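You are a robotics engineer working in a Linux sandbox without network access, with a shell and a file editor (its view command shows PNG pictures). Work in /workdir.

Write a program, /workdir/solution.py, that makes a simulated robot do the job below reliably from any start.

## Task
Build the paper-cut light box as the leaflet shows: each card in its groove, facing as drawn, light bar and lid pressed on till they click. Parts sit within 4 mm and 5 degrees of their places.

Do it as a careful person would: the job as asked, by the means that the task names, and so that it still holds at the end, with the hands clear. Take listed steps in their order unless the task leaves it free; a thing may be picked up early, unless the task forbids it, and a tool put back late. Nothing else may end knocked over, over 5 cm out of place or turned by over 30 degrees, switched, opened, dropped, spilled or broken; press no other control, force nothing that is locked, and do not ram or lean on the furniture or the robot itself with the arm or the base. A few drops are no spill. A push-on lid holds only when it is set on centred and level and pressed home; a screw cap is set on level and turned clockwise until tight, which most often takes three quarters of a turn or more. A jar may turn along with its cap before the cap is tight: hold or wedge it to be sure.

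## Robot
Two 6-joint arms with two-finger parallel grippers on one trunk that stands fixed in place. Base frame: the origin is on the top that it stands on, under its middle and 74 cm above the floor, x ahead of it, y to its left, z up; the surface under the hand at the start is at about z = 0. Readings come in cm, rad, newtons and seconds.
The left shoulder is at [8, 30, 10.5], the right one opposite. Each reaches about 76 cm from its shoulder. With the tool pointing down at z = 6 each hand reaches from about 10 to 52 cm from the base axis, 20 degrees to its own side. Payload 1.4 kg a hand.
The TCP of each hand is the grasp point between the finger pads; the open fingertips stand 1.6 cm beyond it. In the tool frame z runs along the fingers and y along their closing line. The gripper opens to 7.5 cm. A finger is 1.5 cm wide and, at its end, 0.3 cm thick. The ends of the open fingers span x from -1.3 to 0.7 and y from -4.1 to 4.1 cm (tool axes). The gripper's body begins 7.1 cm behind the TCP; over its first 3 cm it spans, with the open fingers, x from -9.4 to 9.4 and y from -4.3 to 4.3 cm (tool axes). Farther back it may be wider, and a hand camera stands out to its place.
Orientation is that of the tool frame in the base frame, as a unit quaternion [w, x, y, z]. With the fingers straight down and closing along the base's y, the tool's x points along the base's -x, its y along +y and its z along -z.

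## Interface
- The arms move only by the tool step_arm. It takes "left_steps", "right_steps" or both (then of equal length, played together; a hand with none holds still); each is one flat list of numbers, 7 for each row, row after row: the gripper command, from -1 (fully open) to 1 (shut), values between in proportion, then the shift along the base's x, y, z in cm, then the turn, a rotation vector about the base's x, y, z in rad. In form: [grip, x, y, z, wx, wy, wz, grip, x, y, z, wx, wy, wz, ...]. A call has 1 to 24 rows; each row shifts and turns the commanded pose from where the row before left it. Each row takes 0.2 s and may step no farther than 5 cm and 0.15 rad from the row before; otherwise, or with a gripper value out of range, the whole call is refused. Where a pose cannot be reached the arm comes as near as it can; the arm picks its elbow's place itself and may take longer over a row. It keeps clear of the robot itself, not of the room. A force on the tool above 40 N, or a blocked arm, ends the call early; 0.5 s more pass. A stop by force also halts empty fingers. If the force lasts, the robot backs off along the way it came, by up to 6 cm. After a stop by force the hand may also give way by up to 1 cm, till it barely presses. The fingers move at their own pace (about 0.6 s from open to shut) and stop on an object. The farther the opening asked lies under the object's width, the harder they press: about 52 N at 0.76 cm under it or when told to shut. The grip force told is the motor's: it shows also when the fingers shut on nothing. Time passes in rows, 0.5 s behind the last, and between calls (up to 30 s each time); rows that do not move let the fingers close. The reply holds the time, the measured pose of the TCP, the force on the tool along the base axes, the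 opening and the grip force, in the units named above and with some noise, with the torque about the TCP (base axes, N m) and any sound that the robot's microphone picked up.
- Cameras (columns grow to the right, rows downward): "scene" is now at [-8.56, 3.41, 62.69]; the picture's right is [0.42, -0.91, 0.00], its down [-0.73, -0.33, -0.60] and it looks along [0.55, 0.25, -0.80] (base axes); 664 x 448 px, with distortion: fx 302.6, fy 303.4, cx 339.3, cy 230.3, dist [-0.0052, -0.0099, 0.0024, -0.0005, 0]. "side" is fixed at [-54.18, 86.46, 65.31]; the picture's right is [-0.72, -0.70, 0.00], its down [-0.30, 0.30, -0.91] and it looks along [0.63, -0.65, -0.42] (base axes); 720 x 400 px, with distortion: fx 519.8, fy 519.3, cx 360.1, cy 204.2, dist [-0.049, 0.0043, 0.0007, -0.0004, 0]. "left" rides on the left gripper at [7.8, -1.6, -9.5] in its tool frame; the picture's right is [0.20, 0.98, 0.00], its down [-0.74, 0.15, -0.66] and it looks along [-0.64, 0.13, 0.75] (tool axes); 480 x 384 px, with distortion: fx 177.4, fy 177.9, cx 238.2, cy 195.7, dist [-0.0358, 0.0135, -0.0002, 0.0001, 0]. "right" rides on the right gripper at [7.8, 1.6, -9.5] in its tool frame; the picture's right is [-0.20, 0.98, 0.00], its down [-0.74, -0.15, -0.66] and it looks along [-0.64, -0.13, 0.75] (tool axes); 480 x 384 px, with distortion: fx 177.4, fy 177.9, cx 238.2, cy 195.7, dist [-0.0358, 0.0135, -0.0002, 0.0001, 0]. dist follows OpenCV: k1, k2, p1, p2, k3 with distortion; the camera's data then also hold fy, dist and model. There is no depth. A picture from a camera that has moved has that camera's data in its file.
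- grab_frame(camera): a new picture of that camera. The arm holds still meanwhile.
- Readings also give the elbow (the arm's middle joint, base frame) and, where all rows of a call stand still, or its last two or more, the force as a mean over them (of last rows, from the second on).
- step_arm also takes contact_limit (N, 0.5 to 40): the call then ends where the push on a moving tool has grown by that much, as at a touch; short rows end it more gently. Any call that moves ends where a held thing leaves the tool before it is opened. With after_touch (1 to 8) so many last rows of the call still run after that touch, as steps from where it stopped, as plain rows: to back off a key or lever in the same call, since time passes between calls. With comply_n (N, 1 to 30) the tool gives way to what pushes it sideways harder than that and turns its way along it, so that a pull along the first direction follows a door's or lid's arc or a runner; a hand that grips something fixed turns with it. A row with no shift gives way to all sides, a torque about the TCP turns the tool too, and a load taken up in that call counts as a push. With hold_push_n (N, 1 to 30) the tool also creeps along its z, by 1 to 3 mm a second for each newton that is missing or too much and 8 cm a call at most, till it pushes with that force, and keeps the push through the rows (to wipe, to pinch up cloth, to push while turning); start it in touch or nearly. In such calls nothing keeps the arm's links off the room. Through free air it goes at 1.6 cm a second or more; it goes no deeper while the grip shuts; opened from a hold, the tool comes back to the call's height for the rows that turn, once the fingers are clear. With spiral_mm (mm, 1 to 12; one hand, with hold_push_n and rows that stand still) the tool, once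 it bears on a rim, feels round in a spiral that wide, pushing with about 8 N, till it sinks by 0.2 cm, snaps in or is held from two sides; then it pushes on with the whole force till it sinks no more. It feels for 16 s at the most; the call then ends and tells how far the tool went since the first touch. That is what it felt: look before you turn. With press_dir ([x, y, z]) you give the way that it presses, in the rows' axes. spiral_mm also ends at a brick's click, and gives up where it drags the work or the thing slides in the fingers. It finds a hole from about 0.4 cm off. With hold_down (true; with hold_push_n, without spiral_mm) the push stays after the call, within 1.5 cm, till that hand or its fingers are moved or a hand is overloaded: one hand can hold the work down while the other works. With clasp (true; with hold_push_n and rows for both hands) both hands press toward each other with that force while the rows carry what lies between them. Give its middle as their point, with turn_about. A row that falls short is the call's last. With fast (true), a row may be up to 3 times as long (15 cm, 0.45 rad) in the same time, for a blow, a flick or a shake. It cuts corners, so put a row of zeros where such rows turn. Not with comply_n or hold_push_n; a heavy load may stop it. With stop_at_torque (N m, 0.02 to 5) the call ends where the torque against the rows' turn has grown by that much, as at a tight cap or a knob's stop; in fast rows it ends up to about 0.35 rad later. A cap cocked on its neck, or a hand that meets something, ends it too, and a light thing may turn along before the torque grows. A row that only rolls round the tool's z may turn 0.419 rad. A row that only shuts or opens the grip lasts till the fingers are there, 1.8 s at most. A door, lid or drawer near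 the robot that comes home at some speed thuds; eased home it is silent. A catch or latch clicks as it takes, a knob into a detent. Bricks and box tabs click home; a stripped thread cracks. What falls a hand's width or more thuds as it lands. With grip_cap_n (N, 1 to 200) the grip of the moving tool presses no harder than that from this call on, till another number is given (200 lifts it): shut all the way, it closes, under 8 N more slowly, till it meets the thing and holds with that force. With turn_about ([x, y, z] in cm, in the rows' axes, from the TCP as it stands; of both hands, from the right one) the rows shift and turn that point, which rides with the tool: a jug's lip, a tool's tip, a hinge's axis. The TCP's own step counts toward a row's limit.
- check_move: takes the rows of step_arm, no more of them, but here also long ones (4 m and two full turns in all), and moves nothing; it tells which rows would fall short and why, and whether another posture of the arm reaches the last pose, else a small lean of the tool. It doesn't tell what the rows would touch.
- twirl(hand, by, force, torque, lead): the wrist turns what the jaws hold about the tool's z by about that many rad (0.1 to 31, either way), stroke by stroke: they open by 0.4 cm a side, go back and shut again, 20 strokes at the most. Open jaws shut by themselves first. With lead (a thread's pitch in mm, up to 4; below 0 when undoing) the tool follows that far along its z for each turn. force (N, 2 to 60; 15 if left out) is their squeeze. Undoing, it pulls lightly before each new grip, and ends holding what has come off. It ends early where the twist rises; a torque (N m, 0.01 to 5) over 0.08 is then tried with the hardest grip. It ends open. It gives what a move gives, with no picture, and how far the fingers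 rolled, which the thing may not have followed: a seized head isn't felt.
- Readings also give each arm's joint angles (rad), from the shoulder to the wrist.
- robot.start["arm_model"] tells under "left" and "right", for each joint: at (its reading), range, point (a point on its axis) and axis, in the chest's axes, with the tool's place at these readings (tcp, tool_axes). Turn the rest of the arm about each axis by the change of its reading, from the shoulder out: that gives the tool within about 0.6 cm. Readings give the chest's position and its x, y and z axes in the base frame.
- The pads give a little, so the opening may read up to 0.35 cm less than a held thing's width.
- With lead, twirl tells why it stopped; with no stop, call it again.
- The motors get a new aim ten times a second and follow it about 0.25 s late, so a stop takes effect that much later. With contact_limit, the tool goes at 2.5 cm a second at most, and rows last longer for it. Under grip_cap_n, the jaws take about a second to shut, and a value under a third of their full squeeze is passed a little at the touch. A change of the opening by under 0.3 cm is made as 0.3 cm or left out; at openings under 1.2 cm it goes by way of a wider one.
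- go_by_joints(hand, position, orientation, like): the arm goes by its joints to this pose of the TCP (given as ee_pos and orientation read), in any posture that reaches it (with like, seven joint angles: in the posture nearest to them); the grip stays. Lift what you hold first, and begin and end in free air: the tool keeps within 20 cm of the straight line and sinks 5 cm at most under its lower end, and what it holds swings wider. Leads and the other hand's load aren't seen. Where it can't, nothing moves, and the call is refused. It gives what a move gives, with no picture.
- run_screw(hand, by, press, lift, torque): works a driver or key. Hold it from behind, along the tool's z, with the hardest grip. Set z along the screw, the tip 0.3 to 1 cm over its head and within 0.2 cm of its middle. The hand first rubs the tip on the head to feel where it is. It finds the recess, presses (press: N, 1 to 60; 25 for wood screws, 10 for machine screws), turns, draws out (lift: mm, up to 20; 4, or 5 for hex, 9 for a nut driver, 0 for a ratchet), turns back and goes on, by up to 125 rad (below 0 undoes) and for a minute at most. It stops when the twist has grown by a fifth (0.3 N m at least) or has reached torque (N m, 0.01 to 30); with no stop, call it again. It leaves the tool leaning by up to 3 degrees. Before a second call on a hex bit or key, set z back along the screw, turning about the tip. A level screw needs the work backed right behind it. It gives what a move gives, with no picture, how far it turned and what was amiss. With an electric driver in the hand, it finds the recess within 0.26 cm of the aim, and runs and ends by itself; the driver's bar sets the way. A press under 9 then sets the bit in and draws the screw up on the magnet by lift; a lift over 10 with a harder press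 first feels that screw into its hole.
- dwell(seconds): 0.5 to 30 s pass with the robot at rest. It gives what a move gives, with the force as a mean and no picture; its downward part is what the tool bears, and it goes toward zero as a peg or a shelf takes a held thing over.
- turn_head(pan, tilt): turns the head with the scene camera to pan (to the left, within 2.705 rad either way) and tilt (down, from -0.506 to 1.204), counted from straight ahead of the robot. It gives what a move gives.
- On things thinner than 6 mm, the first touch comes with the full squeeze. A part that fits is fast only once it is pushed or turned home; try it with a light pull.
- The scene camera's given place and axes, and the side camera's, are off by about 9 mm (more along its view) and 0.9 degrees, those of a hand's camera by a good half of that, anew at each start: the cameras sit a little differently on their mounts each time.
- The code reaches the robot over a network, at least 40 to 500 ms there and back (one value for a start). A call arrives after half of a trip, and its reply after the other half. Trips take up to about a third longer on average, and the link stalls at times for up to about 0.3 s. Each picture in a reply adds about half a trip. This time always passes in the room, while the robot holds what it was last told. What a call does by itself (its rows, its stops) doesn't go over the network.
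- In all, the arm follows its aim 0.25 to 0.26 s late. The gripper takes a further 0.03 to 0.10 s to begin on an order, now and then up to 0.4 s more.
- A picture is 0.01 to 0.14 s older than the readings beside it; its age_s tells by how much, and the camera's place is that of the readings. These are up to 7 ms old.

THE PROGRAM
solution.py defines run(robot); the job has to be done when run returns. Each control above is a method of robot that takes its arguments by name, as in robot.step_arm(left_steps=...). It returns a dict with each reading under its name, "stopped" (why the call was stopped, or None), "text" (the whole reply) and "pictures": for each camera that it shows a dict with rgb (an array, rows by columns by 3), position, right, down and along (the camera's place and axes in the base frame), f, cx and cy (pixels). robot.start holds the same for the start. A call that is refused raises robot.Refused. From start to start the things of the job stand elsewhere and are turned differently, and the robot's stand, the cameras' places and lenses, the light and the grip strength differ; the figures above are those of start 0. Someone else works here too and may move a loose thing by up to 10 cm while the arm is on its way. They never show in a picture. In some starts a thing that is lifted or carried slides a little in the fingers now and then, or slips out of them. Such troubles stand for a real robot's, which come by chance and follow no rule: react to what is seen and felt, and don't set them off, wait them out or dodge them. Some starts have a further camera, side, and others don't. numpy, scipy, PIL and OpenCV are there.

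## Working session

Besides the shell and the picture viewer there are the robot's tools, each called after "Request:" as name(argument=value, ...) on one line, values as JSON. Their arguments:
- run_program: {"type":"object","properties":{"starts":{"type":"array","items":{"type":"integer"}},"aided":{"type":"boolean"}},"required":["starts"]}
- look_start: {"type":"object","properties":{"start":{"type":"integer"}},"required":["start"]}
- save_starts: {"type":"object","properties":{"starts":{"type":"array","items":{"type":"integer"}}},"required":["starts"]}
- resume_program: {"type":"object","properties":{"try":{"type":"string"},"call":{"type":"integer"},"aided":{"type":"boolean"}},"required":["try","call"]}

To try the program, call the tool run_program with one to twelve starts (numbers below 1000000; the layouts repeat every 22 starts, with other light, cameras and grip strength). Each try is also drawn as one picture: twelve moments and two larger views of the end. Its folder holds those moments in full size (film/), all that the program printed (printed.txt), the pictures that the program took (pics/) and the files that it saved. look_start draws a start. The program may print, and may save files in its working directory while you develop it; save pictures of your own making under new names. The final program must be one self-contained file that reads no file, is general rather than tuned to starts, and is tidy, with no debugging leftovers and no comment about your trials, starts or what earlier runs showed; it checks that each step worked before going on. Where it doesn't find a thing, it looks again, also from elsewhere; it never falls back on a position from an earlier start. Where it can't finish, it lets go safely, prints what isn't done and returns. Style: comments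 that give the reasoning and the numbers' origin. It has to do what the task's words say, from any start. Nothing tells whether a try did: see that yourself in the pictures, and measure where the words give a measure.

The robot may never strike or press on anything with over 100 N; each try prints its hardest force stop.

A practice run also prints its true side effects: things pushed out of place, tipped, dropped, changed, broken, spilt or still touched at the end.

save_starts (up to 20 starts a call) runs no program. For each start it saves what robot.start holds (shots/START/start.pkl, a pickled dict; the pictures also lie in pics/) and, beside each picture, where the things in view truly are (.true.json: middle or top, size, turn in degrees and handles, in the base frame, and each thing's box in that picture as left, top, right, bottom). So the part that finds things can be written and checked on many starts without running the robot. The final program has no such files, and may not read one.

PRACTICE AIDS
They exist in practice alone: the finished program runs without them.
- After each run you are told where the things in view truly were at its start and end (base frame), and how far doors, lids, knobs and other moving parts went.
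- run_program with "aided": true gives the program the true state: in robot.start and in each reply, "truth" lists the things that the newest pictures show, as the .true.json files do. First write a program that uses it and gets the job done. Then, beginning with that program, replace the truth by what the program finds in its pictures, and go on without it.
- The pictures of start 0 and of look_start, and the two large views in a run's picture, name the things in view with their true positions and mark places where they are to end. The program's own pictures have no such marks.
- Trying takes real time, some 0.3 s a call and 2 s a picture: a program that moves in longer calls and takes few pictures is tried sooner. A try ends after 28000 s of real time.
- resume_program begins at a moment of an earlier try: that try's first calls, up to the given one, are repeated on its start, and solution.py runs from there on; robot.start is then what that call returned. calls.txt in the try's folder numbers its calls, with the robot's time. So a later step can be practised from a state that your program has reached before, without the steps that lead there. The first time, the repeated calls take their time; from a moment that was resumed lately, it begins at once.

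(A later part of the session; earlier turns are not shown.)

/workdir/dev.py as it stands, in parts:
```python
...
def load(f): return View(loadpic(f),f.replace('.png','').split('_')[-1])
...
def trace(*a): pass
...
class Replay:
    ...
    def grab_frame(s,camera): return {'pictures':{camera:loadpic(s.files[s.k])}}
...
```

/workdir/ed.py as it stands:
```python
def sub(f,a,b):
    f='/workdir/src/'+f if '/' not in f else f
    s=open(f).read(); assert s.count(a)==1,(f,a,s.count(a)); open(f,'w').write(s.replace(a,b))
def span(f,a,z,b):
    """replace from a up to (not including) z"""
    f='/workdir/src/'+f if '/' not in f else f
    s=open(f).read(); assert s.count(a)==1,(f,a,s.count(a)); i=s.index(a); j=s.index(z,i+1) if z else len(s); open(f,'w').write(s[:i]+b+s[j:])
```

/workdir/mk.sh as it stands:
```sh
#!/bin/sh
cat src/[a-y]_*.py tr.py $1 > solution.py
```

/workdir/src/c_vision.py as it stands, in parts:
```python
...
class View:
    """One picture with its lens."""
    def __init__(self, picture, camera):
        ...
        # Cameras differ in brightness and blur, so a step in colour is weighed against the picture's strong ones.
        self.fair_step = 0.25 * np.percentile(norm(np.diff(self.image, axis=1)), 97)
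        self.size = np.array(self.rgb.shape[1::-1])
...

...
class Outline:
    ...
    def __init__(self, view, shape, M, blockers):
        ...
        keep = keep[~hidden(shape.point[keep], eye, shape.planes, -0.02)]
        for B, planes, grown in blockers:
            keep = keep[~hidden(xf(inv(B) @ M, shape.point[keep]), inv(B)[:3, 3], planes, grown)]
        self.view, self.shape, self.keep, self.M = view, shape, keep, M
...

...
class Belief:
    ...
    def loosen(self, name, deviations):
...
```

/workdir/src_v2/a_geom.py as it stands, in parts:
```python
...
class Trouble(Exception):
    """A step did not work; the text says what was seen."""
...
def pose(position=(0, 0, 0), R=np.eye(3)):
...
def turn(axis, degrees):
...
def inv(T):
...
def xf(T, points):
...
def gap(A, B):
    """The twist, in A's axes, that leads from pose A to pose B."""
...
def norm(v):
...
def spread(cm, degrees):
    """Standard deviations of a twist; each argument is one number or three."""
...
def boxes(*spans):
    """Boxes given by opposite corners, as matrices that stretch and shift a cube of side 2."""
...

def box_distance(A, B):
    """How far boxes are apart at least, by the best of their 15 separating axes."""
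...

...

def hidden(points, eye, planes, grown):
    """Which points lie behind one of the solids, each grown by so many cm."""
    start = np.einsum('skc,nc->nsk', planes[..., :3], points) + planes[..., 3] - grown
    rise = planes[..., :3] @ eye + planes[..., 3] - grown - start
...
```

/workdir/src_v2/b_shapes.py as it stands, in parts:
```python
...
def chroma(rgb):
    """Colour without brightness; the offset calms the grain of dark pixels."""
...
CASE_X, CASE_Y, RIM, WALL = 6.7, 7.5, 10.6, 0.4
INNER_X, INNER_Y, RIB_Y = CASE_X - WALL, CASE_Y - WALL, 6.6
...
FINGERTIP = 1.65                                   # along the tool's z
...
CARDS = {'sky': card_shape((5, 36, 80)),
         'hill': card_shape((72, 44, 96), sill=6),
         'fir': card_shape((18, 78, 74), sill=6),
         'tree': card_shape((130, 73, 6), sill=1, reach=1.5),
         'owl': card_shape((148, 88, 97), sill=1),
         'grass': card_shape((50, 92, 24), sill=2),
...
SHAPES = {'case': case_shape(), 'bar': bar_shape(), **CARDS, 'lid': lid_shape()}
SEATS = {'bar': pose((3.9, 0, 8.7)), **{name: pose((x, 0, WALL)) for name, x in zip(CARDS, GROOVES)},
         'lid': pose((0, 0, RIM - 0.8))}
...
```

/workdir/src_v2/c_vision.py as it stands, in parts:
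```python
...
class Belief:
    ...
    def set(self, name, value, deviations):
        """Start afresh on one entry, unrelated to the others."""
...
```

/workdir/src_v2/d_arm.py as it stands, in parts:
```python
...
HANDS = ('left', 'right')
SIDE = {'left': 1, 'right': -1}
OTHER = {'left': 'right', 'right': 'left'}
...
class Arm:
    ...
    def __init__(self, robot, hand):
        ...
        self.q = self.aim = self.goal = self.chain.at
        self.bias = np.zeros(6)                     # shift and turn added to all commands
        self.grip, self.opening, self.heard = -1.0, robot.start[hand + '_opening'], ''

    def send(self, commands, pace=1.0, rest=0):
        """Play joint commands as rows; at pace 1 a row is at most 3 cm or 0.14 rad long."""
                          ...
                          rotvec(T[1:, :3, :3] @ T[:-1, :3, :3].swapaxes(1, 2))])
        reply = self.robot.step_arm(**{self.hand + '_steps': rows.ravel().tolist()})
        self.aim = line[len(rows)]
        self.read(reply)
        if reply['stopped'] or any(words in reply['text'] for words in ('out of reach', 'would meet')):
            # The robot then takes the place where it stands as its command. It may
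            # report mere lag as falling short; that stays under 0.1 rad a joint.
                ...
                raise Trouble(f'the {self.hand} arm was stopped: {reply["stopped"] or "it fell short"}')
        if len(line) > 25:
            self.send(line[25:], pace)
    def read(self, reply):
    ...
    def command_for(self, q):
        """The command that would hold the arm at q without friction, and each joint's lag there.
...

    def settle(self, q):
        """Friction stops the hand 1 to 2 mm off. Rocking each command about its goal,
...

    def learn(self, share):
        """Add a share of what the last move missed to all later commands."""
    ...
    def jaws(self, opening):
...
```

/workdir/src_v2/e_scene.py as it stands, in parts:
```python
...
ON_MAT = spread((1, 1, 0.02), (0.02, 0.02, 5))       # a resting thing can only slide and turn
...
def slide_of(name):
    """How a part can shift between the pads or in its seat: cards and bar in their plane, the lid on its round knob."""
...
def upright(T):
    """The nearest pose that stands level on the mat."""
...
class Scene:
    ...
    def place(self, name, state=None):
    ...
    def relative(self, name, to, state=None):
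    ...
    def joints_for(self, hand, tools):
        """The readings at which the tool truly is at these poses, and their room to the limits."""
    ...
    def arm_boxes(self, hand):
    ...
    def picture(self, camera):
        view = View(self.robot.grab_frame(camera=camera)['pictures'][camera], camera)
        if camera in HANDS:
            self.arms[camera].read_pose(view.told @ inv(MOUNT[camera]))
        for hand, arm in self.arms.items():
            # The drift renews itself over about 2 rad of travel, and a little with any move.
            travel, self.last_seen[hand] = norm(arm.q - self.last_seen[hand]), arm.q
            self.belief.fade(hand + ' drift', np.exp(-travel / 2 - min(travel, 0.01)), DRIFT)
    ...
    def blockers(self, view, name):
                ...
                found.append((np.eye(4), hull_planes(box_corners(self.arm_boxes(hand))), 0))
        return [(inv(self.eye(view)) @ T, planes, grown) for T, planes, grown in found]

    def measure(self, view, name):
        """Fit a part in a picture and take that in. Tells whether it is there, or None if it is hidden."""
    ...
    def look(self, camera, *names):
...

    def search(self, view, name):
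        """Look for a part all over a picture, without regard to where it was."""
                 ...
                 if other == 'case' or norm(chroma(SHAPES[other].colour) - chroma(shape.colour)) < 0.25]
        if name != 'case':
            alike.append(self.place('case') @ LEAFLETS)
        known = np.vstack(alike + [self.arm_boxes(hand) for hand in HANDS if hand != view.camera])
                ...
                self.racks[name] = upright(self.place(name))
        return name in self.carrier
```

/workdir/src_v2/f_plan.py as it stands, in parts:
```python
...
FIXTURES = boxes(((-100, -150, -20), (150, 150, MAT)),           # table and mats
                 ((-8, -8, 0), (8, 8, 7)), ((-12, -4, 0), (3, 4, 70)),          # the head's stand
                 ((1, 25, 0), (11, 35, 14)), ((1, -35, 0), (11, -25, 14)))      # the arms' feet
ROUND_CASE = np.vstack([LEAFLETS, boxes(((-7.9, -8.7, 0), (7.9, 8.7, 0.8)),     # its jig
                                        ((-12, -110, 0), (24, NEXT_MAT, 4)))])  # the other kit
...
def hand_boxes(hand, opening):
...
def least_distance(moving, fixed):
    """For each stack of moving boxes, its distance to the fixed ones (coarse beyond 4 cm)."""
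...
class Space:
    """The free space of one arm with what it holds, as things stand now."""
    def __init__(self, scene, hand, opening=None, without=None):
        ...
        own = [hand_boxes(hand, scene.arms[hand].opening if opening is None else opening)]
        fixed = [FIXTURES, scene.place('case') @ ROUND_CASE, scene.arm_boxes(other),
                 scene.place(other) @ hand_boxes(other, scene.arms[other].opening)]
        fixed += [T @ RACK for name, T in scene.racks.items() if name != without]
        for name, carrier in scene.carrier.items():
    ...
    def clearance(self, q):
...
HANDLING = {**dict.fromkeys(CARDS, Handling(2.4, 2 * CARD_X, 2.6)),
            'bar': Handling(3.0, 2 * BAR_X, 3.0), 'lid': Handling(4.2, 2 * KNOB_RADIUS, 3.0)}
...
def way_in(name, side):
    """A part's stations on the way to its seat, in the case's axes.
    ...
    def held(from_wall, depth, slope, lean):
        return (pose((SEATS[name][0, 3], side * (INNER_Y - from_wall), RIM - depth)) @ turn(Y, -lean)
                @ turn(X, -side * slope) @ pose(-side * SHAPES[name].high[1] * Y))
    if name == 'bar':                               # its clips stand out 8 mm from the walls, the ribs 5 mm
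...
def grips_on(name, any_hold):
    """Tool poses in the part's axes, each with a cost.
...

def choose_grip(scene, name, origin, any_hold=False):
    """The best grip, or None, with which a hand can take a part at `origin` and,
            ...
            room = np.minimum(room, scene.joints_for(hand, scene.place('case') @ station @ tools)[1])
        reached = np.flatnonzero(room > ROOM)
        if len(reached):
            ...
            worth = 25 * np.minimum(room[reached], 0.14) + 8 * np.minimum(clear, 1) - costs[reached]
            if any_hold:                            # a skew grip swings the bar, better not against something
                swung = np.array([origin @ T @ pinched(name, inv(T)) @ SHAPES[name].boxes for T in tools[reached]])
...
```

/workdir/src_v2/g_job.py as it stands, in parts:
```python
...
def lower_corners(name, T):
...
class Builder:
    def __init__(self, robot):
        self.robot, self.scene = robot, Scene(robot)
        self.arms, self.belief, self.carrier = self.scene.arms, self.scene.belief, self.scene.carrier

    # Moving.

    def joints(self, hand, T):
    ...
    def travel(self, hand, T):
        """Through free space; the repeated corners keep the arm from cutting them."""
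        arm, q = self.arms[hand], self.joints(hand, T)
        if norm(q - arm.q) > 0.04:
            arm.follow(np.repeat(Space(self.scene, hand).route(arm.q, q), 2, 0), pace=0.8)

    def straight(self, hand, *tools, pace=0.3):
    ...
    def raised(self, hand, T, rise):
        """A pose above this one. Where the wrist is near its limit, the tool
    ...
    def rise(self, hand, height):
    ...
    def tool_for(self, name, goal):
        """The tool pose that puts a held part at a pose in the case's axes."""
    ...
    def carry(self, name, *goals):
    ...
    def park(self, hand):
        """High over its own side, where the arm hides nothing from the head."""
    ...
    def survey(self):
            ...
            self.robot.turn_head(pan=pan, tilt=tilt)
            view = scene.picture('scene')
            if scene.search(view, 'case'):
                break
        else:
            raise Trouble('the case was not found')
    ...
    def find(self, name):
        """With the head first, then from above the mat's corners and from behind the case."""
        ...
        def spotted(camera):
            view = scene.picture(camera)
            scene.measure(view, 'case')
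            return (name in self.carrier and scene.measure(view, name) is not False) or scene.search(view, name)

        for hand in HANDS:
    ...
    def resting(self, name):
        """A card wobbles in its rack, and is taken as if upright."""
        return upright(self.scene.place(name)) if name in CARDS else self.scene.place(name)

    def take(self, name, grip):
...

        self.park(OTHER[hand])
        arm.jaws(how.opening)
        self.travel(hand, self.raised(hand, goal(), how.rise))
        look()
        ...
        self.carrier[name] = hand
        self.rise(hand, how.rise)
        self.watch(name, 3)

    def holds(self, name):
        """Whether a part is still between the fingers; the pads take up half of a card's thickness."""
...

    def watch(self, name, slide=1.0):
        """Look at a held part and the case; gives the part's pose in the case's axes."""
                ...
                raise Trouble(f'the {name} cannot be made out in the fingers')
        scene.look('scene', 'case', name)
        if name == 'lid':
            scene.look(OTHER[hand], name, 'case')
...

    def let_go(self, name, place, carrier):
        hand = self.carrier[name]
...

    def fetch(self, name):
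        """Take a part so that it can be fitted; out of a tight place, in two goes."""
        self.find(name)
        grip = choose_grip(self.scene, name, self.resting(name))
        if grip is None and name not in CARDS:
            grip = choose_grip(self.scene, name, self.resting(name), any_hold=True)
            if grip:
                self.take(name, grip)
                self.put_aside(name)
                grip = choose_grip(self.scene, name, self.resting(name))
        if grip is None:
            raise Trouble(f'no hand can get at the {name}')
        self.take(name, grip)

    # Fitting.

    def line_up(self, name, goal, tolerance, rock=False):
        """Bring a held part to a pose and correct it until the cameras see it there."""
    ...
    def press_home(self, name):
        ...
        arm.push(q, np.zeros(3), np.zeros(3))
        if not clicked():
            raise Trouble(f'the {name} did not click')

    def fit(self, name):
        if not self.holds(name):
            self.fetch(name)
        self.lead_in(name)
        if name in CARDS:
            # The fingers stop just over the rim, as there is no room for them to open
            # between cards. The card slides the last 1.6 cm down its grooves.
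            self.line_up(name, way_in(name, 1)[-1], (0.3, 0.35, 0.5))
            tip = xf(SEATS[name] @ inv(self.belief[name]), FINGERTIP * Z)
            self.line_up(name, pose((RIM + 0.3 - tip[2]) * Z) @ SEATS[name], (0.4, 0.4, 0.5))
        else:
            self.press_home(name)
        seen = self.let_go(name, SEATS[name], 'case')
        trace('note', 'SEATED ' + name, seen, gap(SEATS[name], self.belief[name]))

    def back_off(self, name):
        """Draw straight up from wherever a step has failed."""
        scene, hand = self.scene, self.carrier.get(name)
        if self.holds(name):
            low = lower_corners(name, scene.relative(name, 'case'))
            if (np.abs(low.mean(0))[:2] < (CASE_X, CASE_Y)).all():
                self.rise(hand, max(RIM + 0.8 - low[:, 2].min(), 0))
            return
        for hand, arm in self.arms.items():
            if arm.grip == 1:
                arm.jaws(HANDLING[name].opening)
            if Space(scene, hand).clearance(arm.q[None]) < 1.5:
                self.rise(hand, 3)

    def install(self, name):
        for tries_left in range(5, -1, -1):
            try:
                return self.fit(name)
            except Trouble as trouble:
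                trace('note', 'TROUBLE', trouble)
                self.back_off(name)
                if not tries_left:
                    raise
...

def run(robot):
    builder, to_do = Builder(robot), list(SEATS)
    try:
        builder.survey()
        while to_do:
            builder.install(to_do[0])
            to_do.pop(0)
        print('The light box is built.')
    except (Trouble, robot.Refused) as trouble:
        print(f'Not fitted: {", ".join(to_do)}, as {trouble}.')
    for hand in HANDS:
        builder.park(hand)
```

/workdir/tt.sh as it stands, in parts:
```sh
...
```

```bash
cd /workdir && grep -l "out of reach" runs/*/*.txt | head; grep -h "out of reach" runs/*/printed.txt | sed 's/out of reach, approached as far as the arm can//; s/(1 is at the shoulder)//' | cut -c1-200 | sort | uniq -c | sort -rn | head -8; ./tt.sh 014_start0 | grep -B6 -A8 "out of reach"; python3 - <<'E'
import pickle
_,rec,_=pickle.load(open('runs/016_start3/trace.pkl','rb'))
for i in (165,168): print({k:v for k,v in rec[i][2].items() if k.startswith('right') or k in('clock','stopped')})
print(rec[168][1]); print(rec[168][2].keys())
E
python3 t38.py 017_start24 right 18 41
```

```text
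runs/004_start0/printed.txt
runs/005_start10/printed.txt
runs/014_start0/trace.txt
runs/016_start3/trace.txt
runs/017_start24/trace.txt
      1 left hand : row 2 (row 2: joint 4 at its end ; short by 1.4 cm and 0.0 rad)
      1    !! ["right hand : row 6 (row 6: the arm would meet the robot's body; short by 1.7 cm and 0.017 rad)"]
[58 117s] held bar ends [-0.05 -6.99 -2.02] [-0.09 6.91 -1.97] rot [ 0.2 -0.36 0.13] F [-0.8, 1.2, 19.4]
[61 119s] held bar ends [-0.05 -6.99 -2.03] [-0.09 6.91 -1.96] rot [ 0.3 -0.33 0.16] F [-0.6, 0.7, 25.8]
[64 121s] held bar ends [-0.03 -6.98 -2.1 ] [-0.09 6.92 -1.99] rot [ 0.43 -0.15 0.23] F [-0.5, -0.4, 30.3]
[67 125s] held bar ends [-0.04 -6.99 -1.96] [-0.07 6.91 -1.94] rot [ 0.1 -0.5 0.12] F [-0.6, 1.3, 2.5]
[71 130s] SEATED bar [True, True] [-0.05 -0.05 0.54 0.63 -0.09 0.09]
[73 135s] == grip lid left yaw -90 tilt 14 y 0.0 lean 0 worth 11.5
[74 137s] !! ["left hand out of reach, approached as far as the arm can: row 1 (row 1: the arm can't take that pose from this posture; short by 0.0 cm and 0.07 rad)"]
[74 137s] Traceback (most recent call last):
<run_path>.Trouble: the left arm was stopped: it fell short

[74 137s] cpu 51.325327011
{'stopped': None, 'clock': 296.4, 'right_ee_pos': [25.84, 12.15, 13.45], 'right_orientation': [0.155, -0.679, 0.695, 0.179], 'right_wrist_force': [7.3, 11.5, 5.0], 'right_torque': [-0.08, 0.15, 0.0], 'right_opening': 0.11, 'right_gripper_force': 58.3, 'right_joint angles': [1.082, 0.541, 0.0, 1.114, 1.07, 1.328, -0.414], 'right_elbow': [13.31, -16.2, 33.11], "right joints allow a turn about the tool's z of": [2.618, -1.571]}
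{'stopped': None, 'clock': 299.5, 'right_ee_pos': [25.83, 12.15, 13.38], 'right_orientation': [0.153, -0.678, 0.696, 0.18], 'right_wrist_force': [-0.1, 0.1, 0.3], 'right_mean force': [0.62, 0.47, 0.17], 'right_torque': [0.01, -0.02, -0.02], 'right_opening': 1.29, 'right_gripper_force': 0.1, 'right_joint angles': [1.082, 0.545, 0.0, 1.114, 1.07, 1.326, -0.412], 'right_elbow': [13.39, -16.18, 33.11], 'right hand out of reach, approached as far as the arm can': "row 1 (row 1: the arm can't take that pose from this posture; short by 0.0 cm and 0.052 rad)", "right joints allow a turn about the tool's z of": [2.443, -1.571]}
{'right_steps': [0.6533333333333333, 0.0, 0.0, 0.0, 0.0, 0.0, 0.0, 0.6533333333333333, 0.0, 0.0, 0.0, 0.0, 0.0, 0.0, 0.6533333333333333, 0.0, 0.0, 0.0, 0.0, 0.0, 0.0]}
dict_keys(['stopped', 'text', 'clock', 'left_ee_pos', 'left_orientation', 'left_wrist_force', 'left_mean force', 'left_torque', 'left_opening', 'left_gripper_force', 'left_joint angles', 'left_elbow', 'right_ee_pos', 'right_orientation', 'right_wrist_force', 'right_mean force', 'right_torque', 'right_opening', 'right_gripper_force', 'right_joint angles', 'right_elbow', 'right hand out of reach, approached as far as the arm can', "right joints allow a turn about the tool's z of", 'chest position', 'chest axes', 'head pan, tilt', 'pictures'])
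18 3 lag [ -2 -23  17  13  21  13] pos [37.67, -30.29, 22.96] cmd-pos [-0.76 -0.3   0.05] F [6.9, -0.4, 4.3]
19 24 lag [  2  33 -41  -8 -15 -16] pos [19.55, 22.07, 15.77] cmd-pos [-0.03  0.98 -0.25] F [-3.9, -13.0, -5.7]
20 16 lag [-28 108 -79  41 -75 -51] pos [15.33, 26.69, 9.9] cmd-pos [ 0.67  0.07 -3.56] F [-1.3, -13.4, -3.9]
21 10 lag [ -8 -68  32   1   4  21] pos [15.38, 27.28, 12.17] cmd-pos [ 0.24 -0.76  2.63] F [2.8, 14.6, 3.3]
22 24 lag [-24   5 -43  61  35  18] pos [40.94, -21.08, 22.23] cmd-pos [-0.43 -1.5   0.66] F [6.9, 1.0, 4.6]
23 6 lag [-21  14 -41  51  37  24] pos [37.57, -29.56, 22.46] cmd-pos [-0.47 -1.11  0.47] F [5.3, 0.1, 4.4]
25 3 lag [-19  14 -42  51  35  24] pos [37.54, -29.58, 22.43] cmd-pos [-0.44 -1.09  0.5 ] F [5.9, -0.4, 4.1]
26 3 lag [-21  47 -78  52  35  22] pos [37.64, -29.57, 22.41] cmd-pos [ 0.46 -1.15  0.63] F [-7.1, 0.3, -7.2]
28 3 lag [-21  46 -76  51  35  22] pos [37.67, -29.57, 22.45] cmd-pos [ 0.43 -1.15  0.59] F [-4.9, 0.0, -5.4]
29 3 lag [-19  46 -73  51  34  22] pos [37.72, -29.63, 22.55] cmd-pos [ 0.38 -1.09  0.49] F [-4.0, 0.3, -4.3]
31 3 lag [-19  44 -71  51  34  22] pos [37.73, -29.64, 22.57] cmd-pos [ 0.37 -1.08  0.47] F [-3.9, -0.6, -4.1]
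32 3 lag [-19  44 -69  51  34  22] pos [37.76, -29.66, 22.6] cmd-pos [ 0.34 -1.06  0.44] F [-3.0, 0.1, -3.1]
34 3 lag [-19  44 -69  51  34  22] pos [37.77, -29.68, 22.61] cmd-pos [ 0.33 -1.04  0.43] F [-2.5, -0.4, -3.0]
35 24 lag [-2  5 -6  9  8  3] pos [18.33, 23.07, 16.25] cmd-pos [ 0.18 -0.11 -0.1 ] F [-3.2, -10.7, -5.1]
36 12 lag [-31  86 -57  12 -83 -11] pos [15.71, 26.37, 9.02] cmd-pos [ 0.52  0.35 -2.74] F [-2.7, -15.4, -3.3]
38 10 lag [ -23   53   80 -104  -67   29] pos [15.55, 26.71, 8.81] cmd-pos [ 0.22  0.53 -4.55] F [-4.3, -14.5, -3.2]
40 24 lag [-15  -4 -49  74  32 -33] pos [41.59, -9.84, 22.27] cmd-pos [-0.29 -1.57  1.01] F [7.6, 3.7, 5.3]
41 12 lag [-22  19 -66  71  31 -35] pos [37.84, -29.44, 22.06] cmd-pos [-0.5  -1.34  0.97] F [6.9, 1.4, 4.9]
```

```bash
cd /workdir && python3 - <<'E'
from ed import *
sub('c_vision.py',"self.fair_step = 0.25 *","self.fair_step = 0.27 *")
# --- arm: regain the command after a stop
sub('d_arm.py',"""        self.bias = np.zeros(6)                     # shift and turn added to all commands
""","""        self.bias = np.zeros(6)                     # shift and turn added to all commands
        self.adrift = False                         # whether `aim` is only a guess
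""")
span('d_arm.py',"        if reply['stopped'] or any(words","        if len(line) > 25:","""        if reply['stopped'] or 'out of reach' in reply['text']:
            # The robot then goes on from a command near the place where it stands. It
            # may report mere lag as falling short; that stays under 0.1 rad a joint.
            behind, self.aim, self.adrift = np.abs(self.aim - self.q).max(), self.q.copy(), True
            if reply['stopped'] or behind > 0.1:
                raise Trouble(f'the {self.hand} arm {reply["stopped"] or "fell short"}'.split(';')[0])
""")
span('d_arm.py',"    def settle(self, q):","    def learn(self","""    def rock(self, command):
        \"\"\"Friction stops the hand 1 to 2 mm off. Rocking a command about its goal,
        from above the lag to below it, leaves about 0.4 mm.\"\"\"
        sway = self.command_for(command)[1] * [1, 1, -1, 1, 1, 1]       # with these signs the joints partly cancel
        swings = [(-1) ** i * size * sway for i, size in enumerate(np.linspace(1.4, 0.7, 10))]
        self.send(command + np.vstack([np.repeat(swings, 2, 0), np.zeros(6)]))

    def settle(self, q):
        self.goal = q
        self.rock(self.command_for(q)[0])

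    def regain(self):
        \"\"\"In free air, find a lost command again by letting the arm come to rest on it.\"\"\"
        if self.adrift:
            self.rock(self.aim)
            self.aim, self.adrift = self.command_for(self.q)[0], False

""")
sub('g_job.py',"""        arm, q = self.arms[hand], self.joints(hand, T)
        if norm""","""        arm, q = self.arms[hand], self.joints(hand, T)
        arm.regain()
        if norm""")
# --- margin to the other arm
sub('a_geom.py',"def box_distance(A, B):",'''def grown(stack, cm):
    stack = stack.copy()
    stack[:, :3, :3] *= 1 + cm / np.linalg.norm(stack[:, :3, :3], axis=1, keepdims=True)
    return stack


def box_distance(A, B):''')
s=open('src/a_geom.py').read().replace("def hidden(points, eye, planes, grown):","def hidden(points, eye, planes, margin):").replace("planes[..., 3] - grown","planes[..., 3] - margin"); open('src/a_geom.py','w').write(s)
sub('c_vision.py',"for B, planes, grown in blockers:","for B, planes, margin in blockers:")
sub('c_vision.py',"planes, grown)]","planes, margin)]")
sub('e_scene.py',"@ T, planes, grown) for T, planes, grown in found]","@ T, planes, margin) for T, planes, margin in found]")
sub('f_plan.py',"""                 ((-8, -8, 0), (8, 8, 7)), ((-12, -4, 0), (3, 4, 70)),          # the head's stand
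                 ((1, 25, 0), (11, 35, 14)), ((1, -35, 0), (11, -25, 14)))      # the arms' feet
""","""                 ((-8, -8, 0), (8, 8, 7)), ((-12, -4, 0), (3, 4, 70)))          # the head's stand
FEET = {hand: boxes(((1, 25 * side, 0), (11, 35 * side, 14))) for hand, side in SIDE.items()}
""")
sub('f_plan.py',"""        fixed = [FIXTURES, scene.place('case') @ ROUND_CASE, scene.arm_boxes(other),
                 scene.place(other) @ hand_boxes(other, scene.arms[other].opening)]
""","""        # The robot itself halts an arm about 1 cm short of the other one.
        fellow = [FEET[other], scene.arm_boxes(other), scene.place(other) @ hand_boxes(other, scene.arms[other].opening)]
        fixed = [FIXTURES, FEET[hand], scene.place('case') @ ROUND_CASE, grown(np.vstack(fellow), 1.5)]
""")
# --- lean about a point above the corner
sub('f_plan.py',"""        return (pose((SEATS[name][0, 3], side * (INNER_Y - from_wall), RIM - depth)) @ turn(Y, -lean)
                @ turn(X, -side * slope) @ pose(-side * SHAPES[name].high[1] * Y))""","""        # A leaning card tends to slide forward on the way down, so it is aimed up to 0.6 mm farther back.
        corner = SEATS[name][0, 3] + 0.015 * lean * (name in CARDS), side * (INNER_Y - from_wall), RIM - depth
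        return pose(corner) @ turn(Y, -lean) @ turn(X, -side * slope) @ pose(-side * SHAPES[name].high[1] * Y)""")
E
timeout 560 python3 t32.py 0 1 2 3 4 8 9 11 12 15 16 17 18 19 20; ls -t t*.py | head -14; head -20 t31.py
```

```text
0 direct left yaw -90 tilt 3 y -1.0 lean 0 worth 8.8
1 any left yaw 90 tilt 18 y 6.4 lean -20 worth 5.6 clear 0.63 12 [(14, 0, -20), (14, 0, 180), (14, 0, -160)]
2 direct left yaw -90 tilt 3 y -1.0 lean 0 worth 7.8
3 any left yaw 90 tilt -6 y 0.0 lean 0 worth 12.0 clear 1.10 15 [(14, 0, 0), (14, 0, -20), (14, 0, 180)]
4 direct left yaw -90 tilt 26 y 0.0 lean 0 worth 8.7
8 any left yaw 90 tilt 0 y 2.0 lean -5 worth 11.6 clear 1.10 12 [(14, 0, 0), (14, 0, -20), (14, 0, 180)]
9 any left yaw 90 tilt -6 y 2.0 lean 0 worth 11.8 clear 1.10 15 [(14, 0, 0), (14, 0, -20), (14, 0, 180)]
11 any left yaw 80 tilt -12 y 6.4 lean 20 worth 1.1 clear 0.30 10 [(14, 0, -20), (14, 0, 180), (14, 6, 180)]
12 direct left yaw -90 tilt 18 y -1.0 lean 0 worth 8.4
15 any left yaw 85 tilt 12 y 4.0 lean -5 worth 11.1 clear 1.04 12 [(14, 0, 0), (14, 0, -20), (14, 0, 180)]
16 direct left yaw -90 tilt 3 y -1.0 lean 0 worth 8.0
17 any left yaw 90 tilt -6 y 4.0 lean 0 worth 11.4 clear 1.10 12 [(14, 0, -20), (14, 0, 180), (14, 0, -160)]
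18 any left yaw 90 tilt -6 y 2.0 lean 5 worth 11.2 clear 1.06 15 [(14, 0, 0), (14, 0, -20), (14, 0, 180)]
19 any left yaw 80 tilt 12 y 4.0 lean -10 worth 10.1 clear 1.02 12 [(14, 0, 0), (14, 0, -20), (14, 0, 180)]
20 any left yaw 90 tilt 12 y 6.4 lean -20 worth 7.7 clear 0.89 14 [(14, 0, -20), (14, 0, 180), (14, 0, -160)]
t38.py
t37.py
t36.py
t35.py
t34.py
t33.py
t32.py
t31.py
t30.py
t29.py
t28.py
t27.py
t26.py
t25.py
exec(open('dev.py').read())
from multiprocessing import Pool
def job(a):
    global trace
    s,ranges=a; R=Replay('015_start%d'%s); S=Scene(R); out=[]; T0=truth(s).get('bar')
    for i,v in R.views(S):
        trace=lambda *a:None
        if i>ranges[-1][1]: break
        if i==6:
            for n in ('case','lid',*CARDS): S.search(v,n)
        else: S.measure(v,'case')
        for k,(lo,hi) in enumerate(ranges):
          if lo<=i<=hi:
            def trace(kk,*a):
                if kk=='candidate' and a[3]:
                    T=S.eye(v)@a[3].M; out.append((s,i,v.camera,k==0 and norm((T-T0)[:2,3])<1.2,a[2],a[3].support,a[3].mark,T[:2,3]))
            S.search(v,'bar'); S.carrier.pop('bar',None)
    return out
J=[(0,[(6,17)]),(1,[(6,17),(42,66)]),(3,[(6,36)]),(4,[(6,38),(72,95)]),(6,[(6,19)]),(7,[(6,17)]),(8,[(6,17)]),(9,[(6,17),(60,84)]),(11,[(6,17)]),(12,[(6,17),(40,63)]),(13,[(6,40)]),(14,[(6,17)])]
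O=sum(Pool(6).map(job,J),[]); pickle.dump(O,open('cand.pkl','wb'))
```

```bash
cd /workdir && python3 - <<'E'
from ed import *
# --- arm: a refusal is a Trouble too
sub('d_arm.py',"""        reply = self.robot.step_arm(**{self.hand + '_steps': rows.ravel().tolist()})
""","""        try:
            reply = self.robot.step_arm(**{self.hand + '_steps': rows.ravel().tolist()})
        except self.robot.Refused as refusal:
            raise Trouble(f'a move was refused ({refusal})') from refusal
""")
# --- scene
sub('e_scene.py',"""        view = View(self.robot.grab_frame(camera=camera)['pictures'][camera], camera)
""","""        reply = self.robot.grab_frame(camera=camera)
        view = View(reply['pictures'][camera], camera)
""")
sub('e_scene.py',"""        for hand, arm in self.arms.items():
            # The drift renews""","""        for hand, arm in self.arms.items():
            arm.heard += reply['text'].lower()
            # The drift renews""")
span('e_scene.py',"    def search(self, view, name):","        if name != 'case':\n            alike",'''    def spot(self, view, name):
        """Whether a part is where it was, as far as this picture tells, or is found elsewhere."""
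        return (name in self.carrier and self.measure(view, name) is not False) or self.search(view, name)

    def search(self, view, name):
        """Look for a part all over a picture, without regard to where it was."""
        shape, eye, best = SHAPES[name], self.eye(view), (0, None)
        if name != 'case':                          # the case stays, as the room's boxes go by it
            self.carrier.pop(name, None)
        others = [other for other, carrier in self.carrier.items() if name not in (other, carrier)]
        alike = [self.place(other) @ SHAPES[other].boxes for other in others
                 if other == 'case' or norm(chroma(SHAPES[other].colour) - chroma(shape.colour)) < 0.25]
''')
sub('e_scene.py',"        return name in self.carrier\n","        return best[1] is not None\n")
# --- planning
span('f_plan.py',"def choose_grip(","        reached = np.flatnonzero",'''def room_on_way_in(scene, hand, name, tools):
    """The least room to the joint limits as a part, held by these tool poses, goes to its seat."""
    return np.min([scene.joints_for(hand, scene.place('case') @ station @ tools)[1]
                   for station in way_in(name, SIDE[hand])], 0)


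def choose_grip(scene, name, origin, failed=(), any_hold=False):
    """The best grip, or None, with which a hand can take a part at `origin` and,
    unless any hold will do, bring it to its seat. The bar fits either way round."""
    tools, costs = map(np.array, zip(*grips_on(name, any_hold)))
    grips = []
    for hand, flip in itertools.product(HANDS, (0, 180) if name == 'bar' and not any_hold else (0,)):
        q, room = scene.joints_for(hand, origin @ turn(Z, flip) @ tools)
        if not any_hold:
            room = np.minimum(room, room_on_way_in(scene, hand, name, tools))
''')
sub('f_plan.py',"""            if any_hold:                            # a skew""","""            for other in failed:                    # postures within about 0.5 rad would likely fail alike
                worth -= 2 * (other.hand == hand) * np.exp(-(norm(q[reached] - other.q) / 0.5) ** 2)
            if any_hold:                            # a skew""")
# --- job
sub('g_job.py',"""self.scene.belief, self.scene.carrier
""","""self.scene.belief, self.scene.carrier
        self.failed_grips = {name: [] for name in SEATS}
""")
sub('g_job.py',"""            scene.measure(view, 'case')
            return (name in self.carrier and scene.measure(view, name) is not False) or scene.search(view, name)
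""","""            scene.spot(view, 'case')
            return scene.spot(view, name)
""")
sub('g_job.py',"""        return upright(self.scene.place(name)) if name in CARDS else self.scene.place(name)
""","""        place = self.scene.place(name)
        return upright(place) if name in CARDS and not self.carrier[name] else place
""")
sub('g_job.py',"""        self.park(OTHER[hand])
        arm.jaws(how.opening)
""","""        self.failed_grips[name].append(grip)        # until the fingers have shut on the part
        self.park(OTHER[hand])
        arm.jaws(how.opening)
""")
sub('g_job.py',"""        self.rise(hand, how.rise)
        self.watch(name, 3)
""","""        self.rise(hand, how.rise)
        self.watch(name, 3)
        self.failed_grips[name].pop()
""")
sub('g_job.py',"# until the fingers have shut on the part","# until the part is seen in the fingers")
span('g_job.py',"    def holds(self, name):","    def watch(self",'''    def over_case(self, name):
        return (np.abs(self.scene.relative(name, 'case')[:2, 3]) < (CASE_X, CASE_Y)).all()

    def holds(self, name):
        """Whether a part is still between the fingers; the pads take up half of a card's thickness.
        One that has slipped out over the case is looked for in its seat first."""
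        hand = self.carrier.get(name)
        if hand in HANDS and self.arms[hand].opening < 0.2 * HANDLING[name].width:
            if self.over_case(name):
                self.expect_in_seat(name, slide_of(name))
            else:
                del self.carrier[name]
        return self.carrier.get(name) in HANDS

    def expect_in_seat(self, name, deviations=spread((0.05, 0.1, 0.6), (1.5, 0.3, 0.2))):
        self.belief.set(name, SEATS[name], deviations)
        self.carrier[name] = 'case'

''')
sub('g_job.py',"""        scene.look('scene', 'case', name)
        if name == 'lid':""","""        view = scene.picture('scene')
        scene.spot(view, 'case')
        scene.measure(view, name)
        if name == 'lid':""")
span('g_job.py',"    def let_go(self","    def fetch(self",'''    def let_go(self, name):
        hand = self.carrier[name]
        self.belief.set(name, self.scene.place(name), ON_MAT / 2 + spread(0.1, 1))
        self.carrier[name] = None
        self.arms[hand].jaws(HANDLING[name].width + 1.1)
        self.belief.loosen('case', ON_MAT * 0.05)

    def free_spot(self, name):
        """The place on the mat behind the case from which the bar or the lid can be gripped best."""
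        scene, hand, spots = self.scene, self.carrier[name], []
        space = Space(scene, hand, HANDLING[name].opening, name)
        for x, y, yaw in itertools.product((14, 16.3), (-20, -8, 0, 6), (0, -20, 20, 180, 160, -160)):
            spot = pose((x, y, 0)) @ turn(Z, yaw)
            place = scene.place('case') @ spot
            q, room = scene.joints_for(hand, self.tool_for(name, spot))
            if (room > 0.1 and space.clearance(q[None]) > 0.8
                    and least_distance((place @ SHAPES[name].boxes)[None], space.fixed) > 0.5):
                grip = choose_grip(scene, name, place)
                spots.append((grip.worth if grip else -99, spot))
        if not spots:
            raise Trouble(f'there is no free place for the {name}')
        return max(spots, key=lambda pair: pair[0])[1]

    def put_down(self, name):
        """Stand a card back in its rack; lay the bar or the lid on the mat."""
        scene, hand, is_card = self.scene, self.carrier[name], name in CARDS
        spot = inv(scene.place('case')) @ scene.racks[name] if is_card else self.free_spot(name)
        trace('note', 'aside', gap(np.eye(4), spot))
        self.travel(hand, self.raised(hand, self.tool_for(name, spot), 2.6))
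        self.line_up(name, pose((2.2 if is_card else 0.9) * Z) @ spot, (0.15 if is_card else 0.6, 0.6, 0.35))
        if is_card:                                 # rubbed across the rack's top, it drops into the narrow slot
            self.carry(name, *[spot @ pose((x, 0, z)) for x, z in ((0.4, 1.4), (-0.4, 1.2), (0.4, 1), (0, 0.8))])
        self.line_up(name, spot, (0.6, 0.6, 0.5))
        self.let_go(name)
        self.rise(hand, 3.5)
        scene.look(hand, 'case', name)

''')
span('g_job.py',"    def fetch(self","    # Fitting.",'''    def fetch(self, name):
        """Take a part so that it can be fitted; out of a tight place, in two goes."""
        def best_grip(any_hold=False):
            return choose_grip(self.scene, name, self.resting(name), self.failed_grips[name], any_hold)

        self.find(name)
        grip = best_grip()
        if grip is None and name not in CARDS and (first := best_grip(any_hold=True)):
            self.take(name, first)
            self.put_down(name)
            grip = best_grip()
        if grip is None:
            raise Trouble(f'no hand can get at the {name}')
        self.take(name, grip)

''')
span('g_job.py',"        if not clicked():\n            raise","\n\ndef run(robot)",'''        if not clicked():
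            raise Trouble(f'the {name} did not click')
        self.let_go(name)
        self.expect_in_seat(name, spread(0.05, 0.3))

    def drop_in(self, name):
        """The fingers stop just over the rim, as there is no room for them to open
        between cards. The card slides the last 1.6 cm down its grooves."""
        hand = self.carrier[name]
        self.line_up(name, way_in(name, 1)[-1], (0.3, 0.35, 0.5))
        tip = xf(SEATS[name] @ inv(self.belief[name]), FINGERTIP * Z)
        self.line_up(name, pose((RIM + 0.3 - tip[2]) * Z) @ SEATS[name], (0.4, 0.4, 0.5))
        release = self.scene.place(hand)
        self.let_go(name)
        for pushes_left in (1, 0):
            self.expect_in_seat(name)
            self.rise(hand, 3.5)
            self.scene.look(hand, 'case', name)
            if self.seated(name):
                return
            if pushes_left:                         # one that has stuck gets a push from the shut fingertips
                self.arms[hand].jaws(0)
                self.straight(hand, pose(-0.2 * Z) @ release)
        raise Trouble(f'the {name} has not gone down its grooves')

    def seated(self, name):
        """Whether the head sees a card at the bottom of its grooves."""
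        if self.carrier.get(name) != 'case':
            return False
        seen = self.scene.look('scene', 'case', name)[name]
        trace('note', 'SEATED ' + name, seen, gap(SEATS[name], self.belief[name]))
        return seen is not False and lower_corners(name, self.belief[name])[:, 2].max() < WALL + 0.45

    def fit(self, name):
        if self.holds(name) and room_on_way_in(self.scene, self.carrier[name], name, inv(self.belief[name])) < 0.02:
            self.put_down(name)                     # it has slid so far that its seat is out of reach
        if not self.holds(name):
            if name in CARDS and self.seated(name):
                return
            self.fetch(name)
        self.lead_in(name)
        if name in CARDS:
            self.drop_in(name)
        else:
            self.press_home(name)

    # Going on after trouble.

    def back_off(self):
        """Draw the hands straight up from wherever the last step has left them."""
        held = {self.carrier[name]: name for name in SEATS if self.holds(name)}
        for hand, arm in self.arms.items():
            if hand in held:
                low = lower_corners(held[hand], self.scene.relative(held[hand], 'case'))[:, 2].min()
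                self.rise(hand, max((RIM + 0.8 if self.over_case(held[hand]) else 2.6) - low, 0))
            elif 'case' in self.carrier and Space(self.scene, hand).clearance(arm.q[None]) < 1.2:
                self.rise(hand, 3.5)

    def clear_hands(self):
        for name in filter(self.holds, SEATS):
            self.put_down(name)
        for hand in HANDS if 'case' in self.carrier else ():
            self.park(hand)

    def persist(self, step, *arguments):
        for tries_left in range(6, -1, -1):
            try:
                self.back_off()
                return step(*arguments)
            except Trouble as trouble:
                trace('note', 'TROUBLE', trouble)
                if not tries_left:
                    raise
                print(f'Trying again, as {trouble}.')
''')
span('g_job.py',"def run(robot)",None,'''def run(robot):
    builder, to_do = Builder(robot), list(SEATS)
    try:
        builder.persist(builder.survey)
        while to_do:
            builder.persist(builder.fit, to_do[0])
            to_do.pop(0)
        print('The light box is built.')
    except Trouble as trouble:
        print(f'Not fitted: {", ".join(to_do)}, as {trouble}.')
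    try:
        builder.persist(builder.clear_hands)
    except Trouble as trouble:
        print(f'The hands are not clear, as {trouble}.')

''')
E
grep -h "SEATED" runs/017*/trace.txt | sed 's/.*SEATED//; s/\[True, True\]//; s/\[ */ /' | awk '{if($4>m[$1])m[$1]=$4}END{for(k in m)print k,m[k]}'; grep -h SEATED runs/017*/trace.txt | grep -v "True, True"; python3 - <<'E'
import pickle
_,rec,_=pickle.load(open('/workdir/runs/016_start3/trace.pkl','rb'))
print([ {k:v for k,v in r[2].items() if k!='pictures'} for r in rec if r[0]=='grab_frame'][1])
E
```

```text
fir 
owl 0.03
lid 0.07
tree 0.07
sky 0.13
mount [-0.04
grass 0.11
hill 0.06
bar 0.1
[362 520s] SEATED mount [True, None] [-0.04  0.   -0.84  0.6  -0.25 -0.07]
[336 503s] SEATED mount [True, None] [-0.04 -0.   -0.83  0.29 -0.27 -0.04]
[367 700s] SEATED mount [True, None] [-0.04 -0.   -0.78  0.25 -0.24 -0.03]
{'stopped': None, 'text': 'taken', 'taken': ''}
```

```bash
cd /workdir && python3 - <<'E'
from ed import *
sub('g_job.py',"""        self.arms[hand].jaws(HANDLING[name].width + 1.1)
        self.belief.loosen('case', ON_MAT * 0.05)
""","""        self.belief.loosen('case', ON_MAT * 0.05)
        self.arms[hand].jaws(HANDLING[name].width + 1.1)
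        self.rise(hand, 3.5)
        self.scene.look(hand, 'case', name)
""")
sub('g_job.py',"""    def let_go(self, name):
        hand = self.carrier[name]
        self.belief.set(name, self.scene.place(name), ON_MAT / 2 + spread(0.1, 1))
        self.carrier[name] = None
""","""    def let_go(self, name):
        hand = self.carrier[name]
        if self.over_case(name):
            self.expect_in_seat(name)
        else:
            self.belief.set(name, upright(self.scene.place(name)), ON_MAT / 2)
            self.carrier[name] = None
""")
sub('g_job.py',"""        self.let_go(name)
        self.rise(hand, 3.5)
        scene.look(hand, 'case', name)
""","""        self.let_go(name)
""")
sub('g_job.py',"""        self.let_go(name)
        self.expect_in_seat(name, spread(0.05, 0.3))
""","""        self.let_go(name)
""")
span('g_job.py',"        for pushes_left in (1, 0):","    def seated(self",'''        if not self.seated(name):
            # One that may have stuck gets a push from the shut fingertips, which then have to get down to the rim.
            self.arms[hand].jaws(0)
            self.straight(hand, pose(-0.2 * Z) @ release)
            self.expect_in_seat(name)
            if (self.scene.place(hand) - release)[2, 3] > 0.2:
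                raise Trouble(f'the {name} does not go down its grooves')
            self.rise(hand, 3.5)

''')
sub('g_job.py',"""                self.expect_in_seat(name, slide_of(name))
""","""                self.expect_in_seat(name)
""")
sub('g_job.py',"""    def expect_in_seat(self, name, deviations=spread((0.05, 0.1, 0.6), (1.5, 0.3, 0.2))):
        self.belief.set(name, SEATS[name], deviations)
""","""    def expect_in_seat(self, name):
        self.belief.set(name, SEATS[name], spread((0.05, 0.1, 0.6), (1.5, 0.3, 0.2)))
""")
sub('g_job.py','"""Whether the head sees a card at the bottom of its grooves."""','"""Whether a card is seen at the bottom of its grooves."""')
E
cat > x4.py <<'E'
def run(robot):
    B=Builder(robot); B.persist(B.survey)
    for n in ('sky','hill','grass','owl'):
        def cycle():
            if not B.holds(n): B.fetch(n)
            h=B.carrier[n]; B.travel(h,B.raised(h,B.tool_for(n,way_in(n,SIDE[h])[0]),0.8)); B.watch(n,3)
            B.put_down(n)
        try: B.persist(cycle)
        except Trouble as t: print(n,t)
    B.persist(B.clear_hands)
run=traced(run)
E
./mk.sh x4.py; python3 -c "import solution" && rm -f trace.txt
```

```text
(no output)
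```

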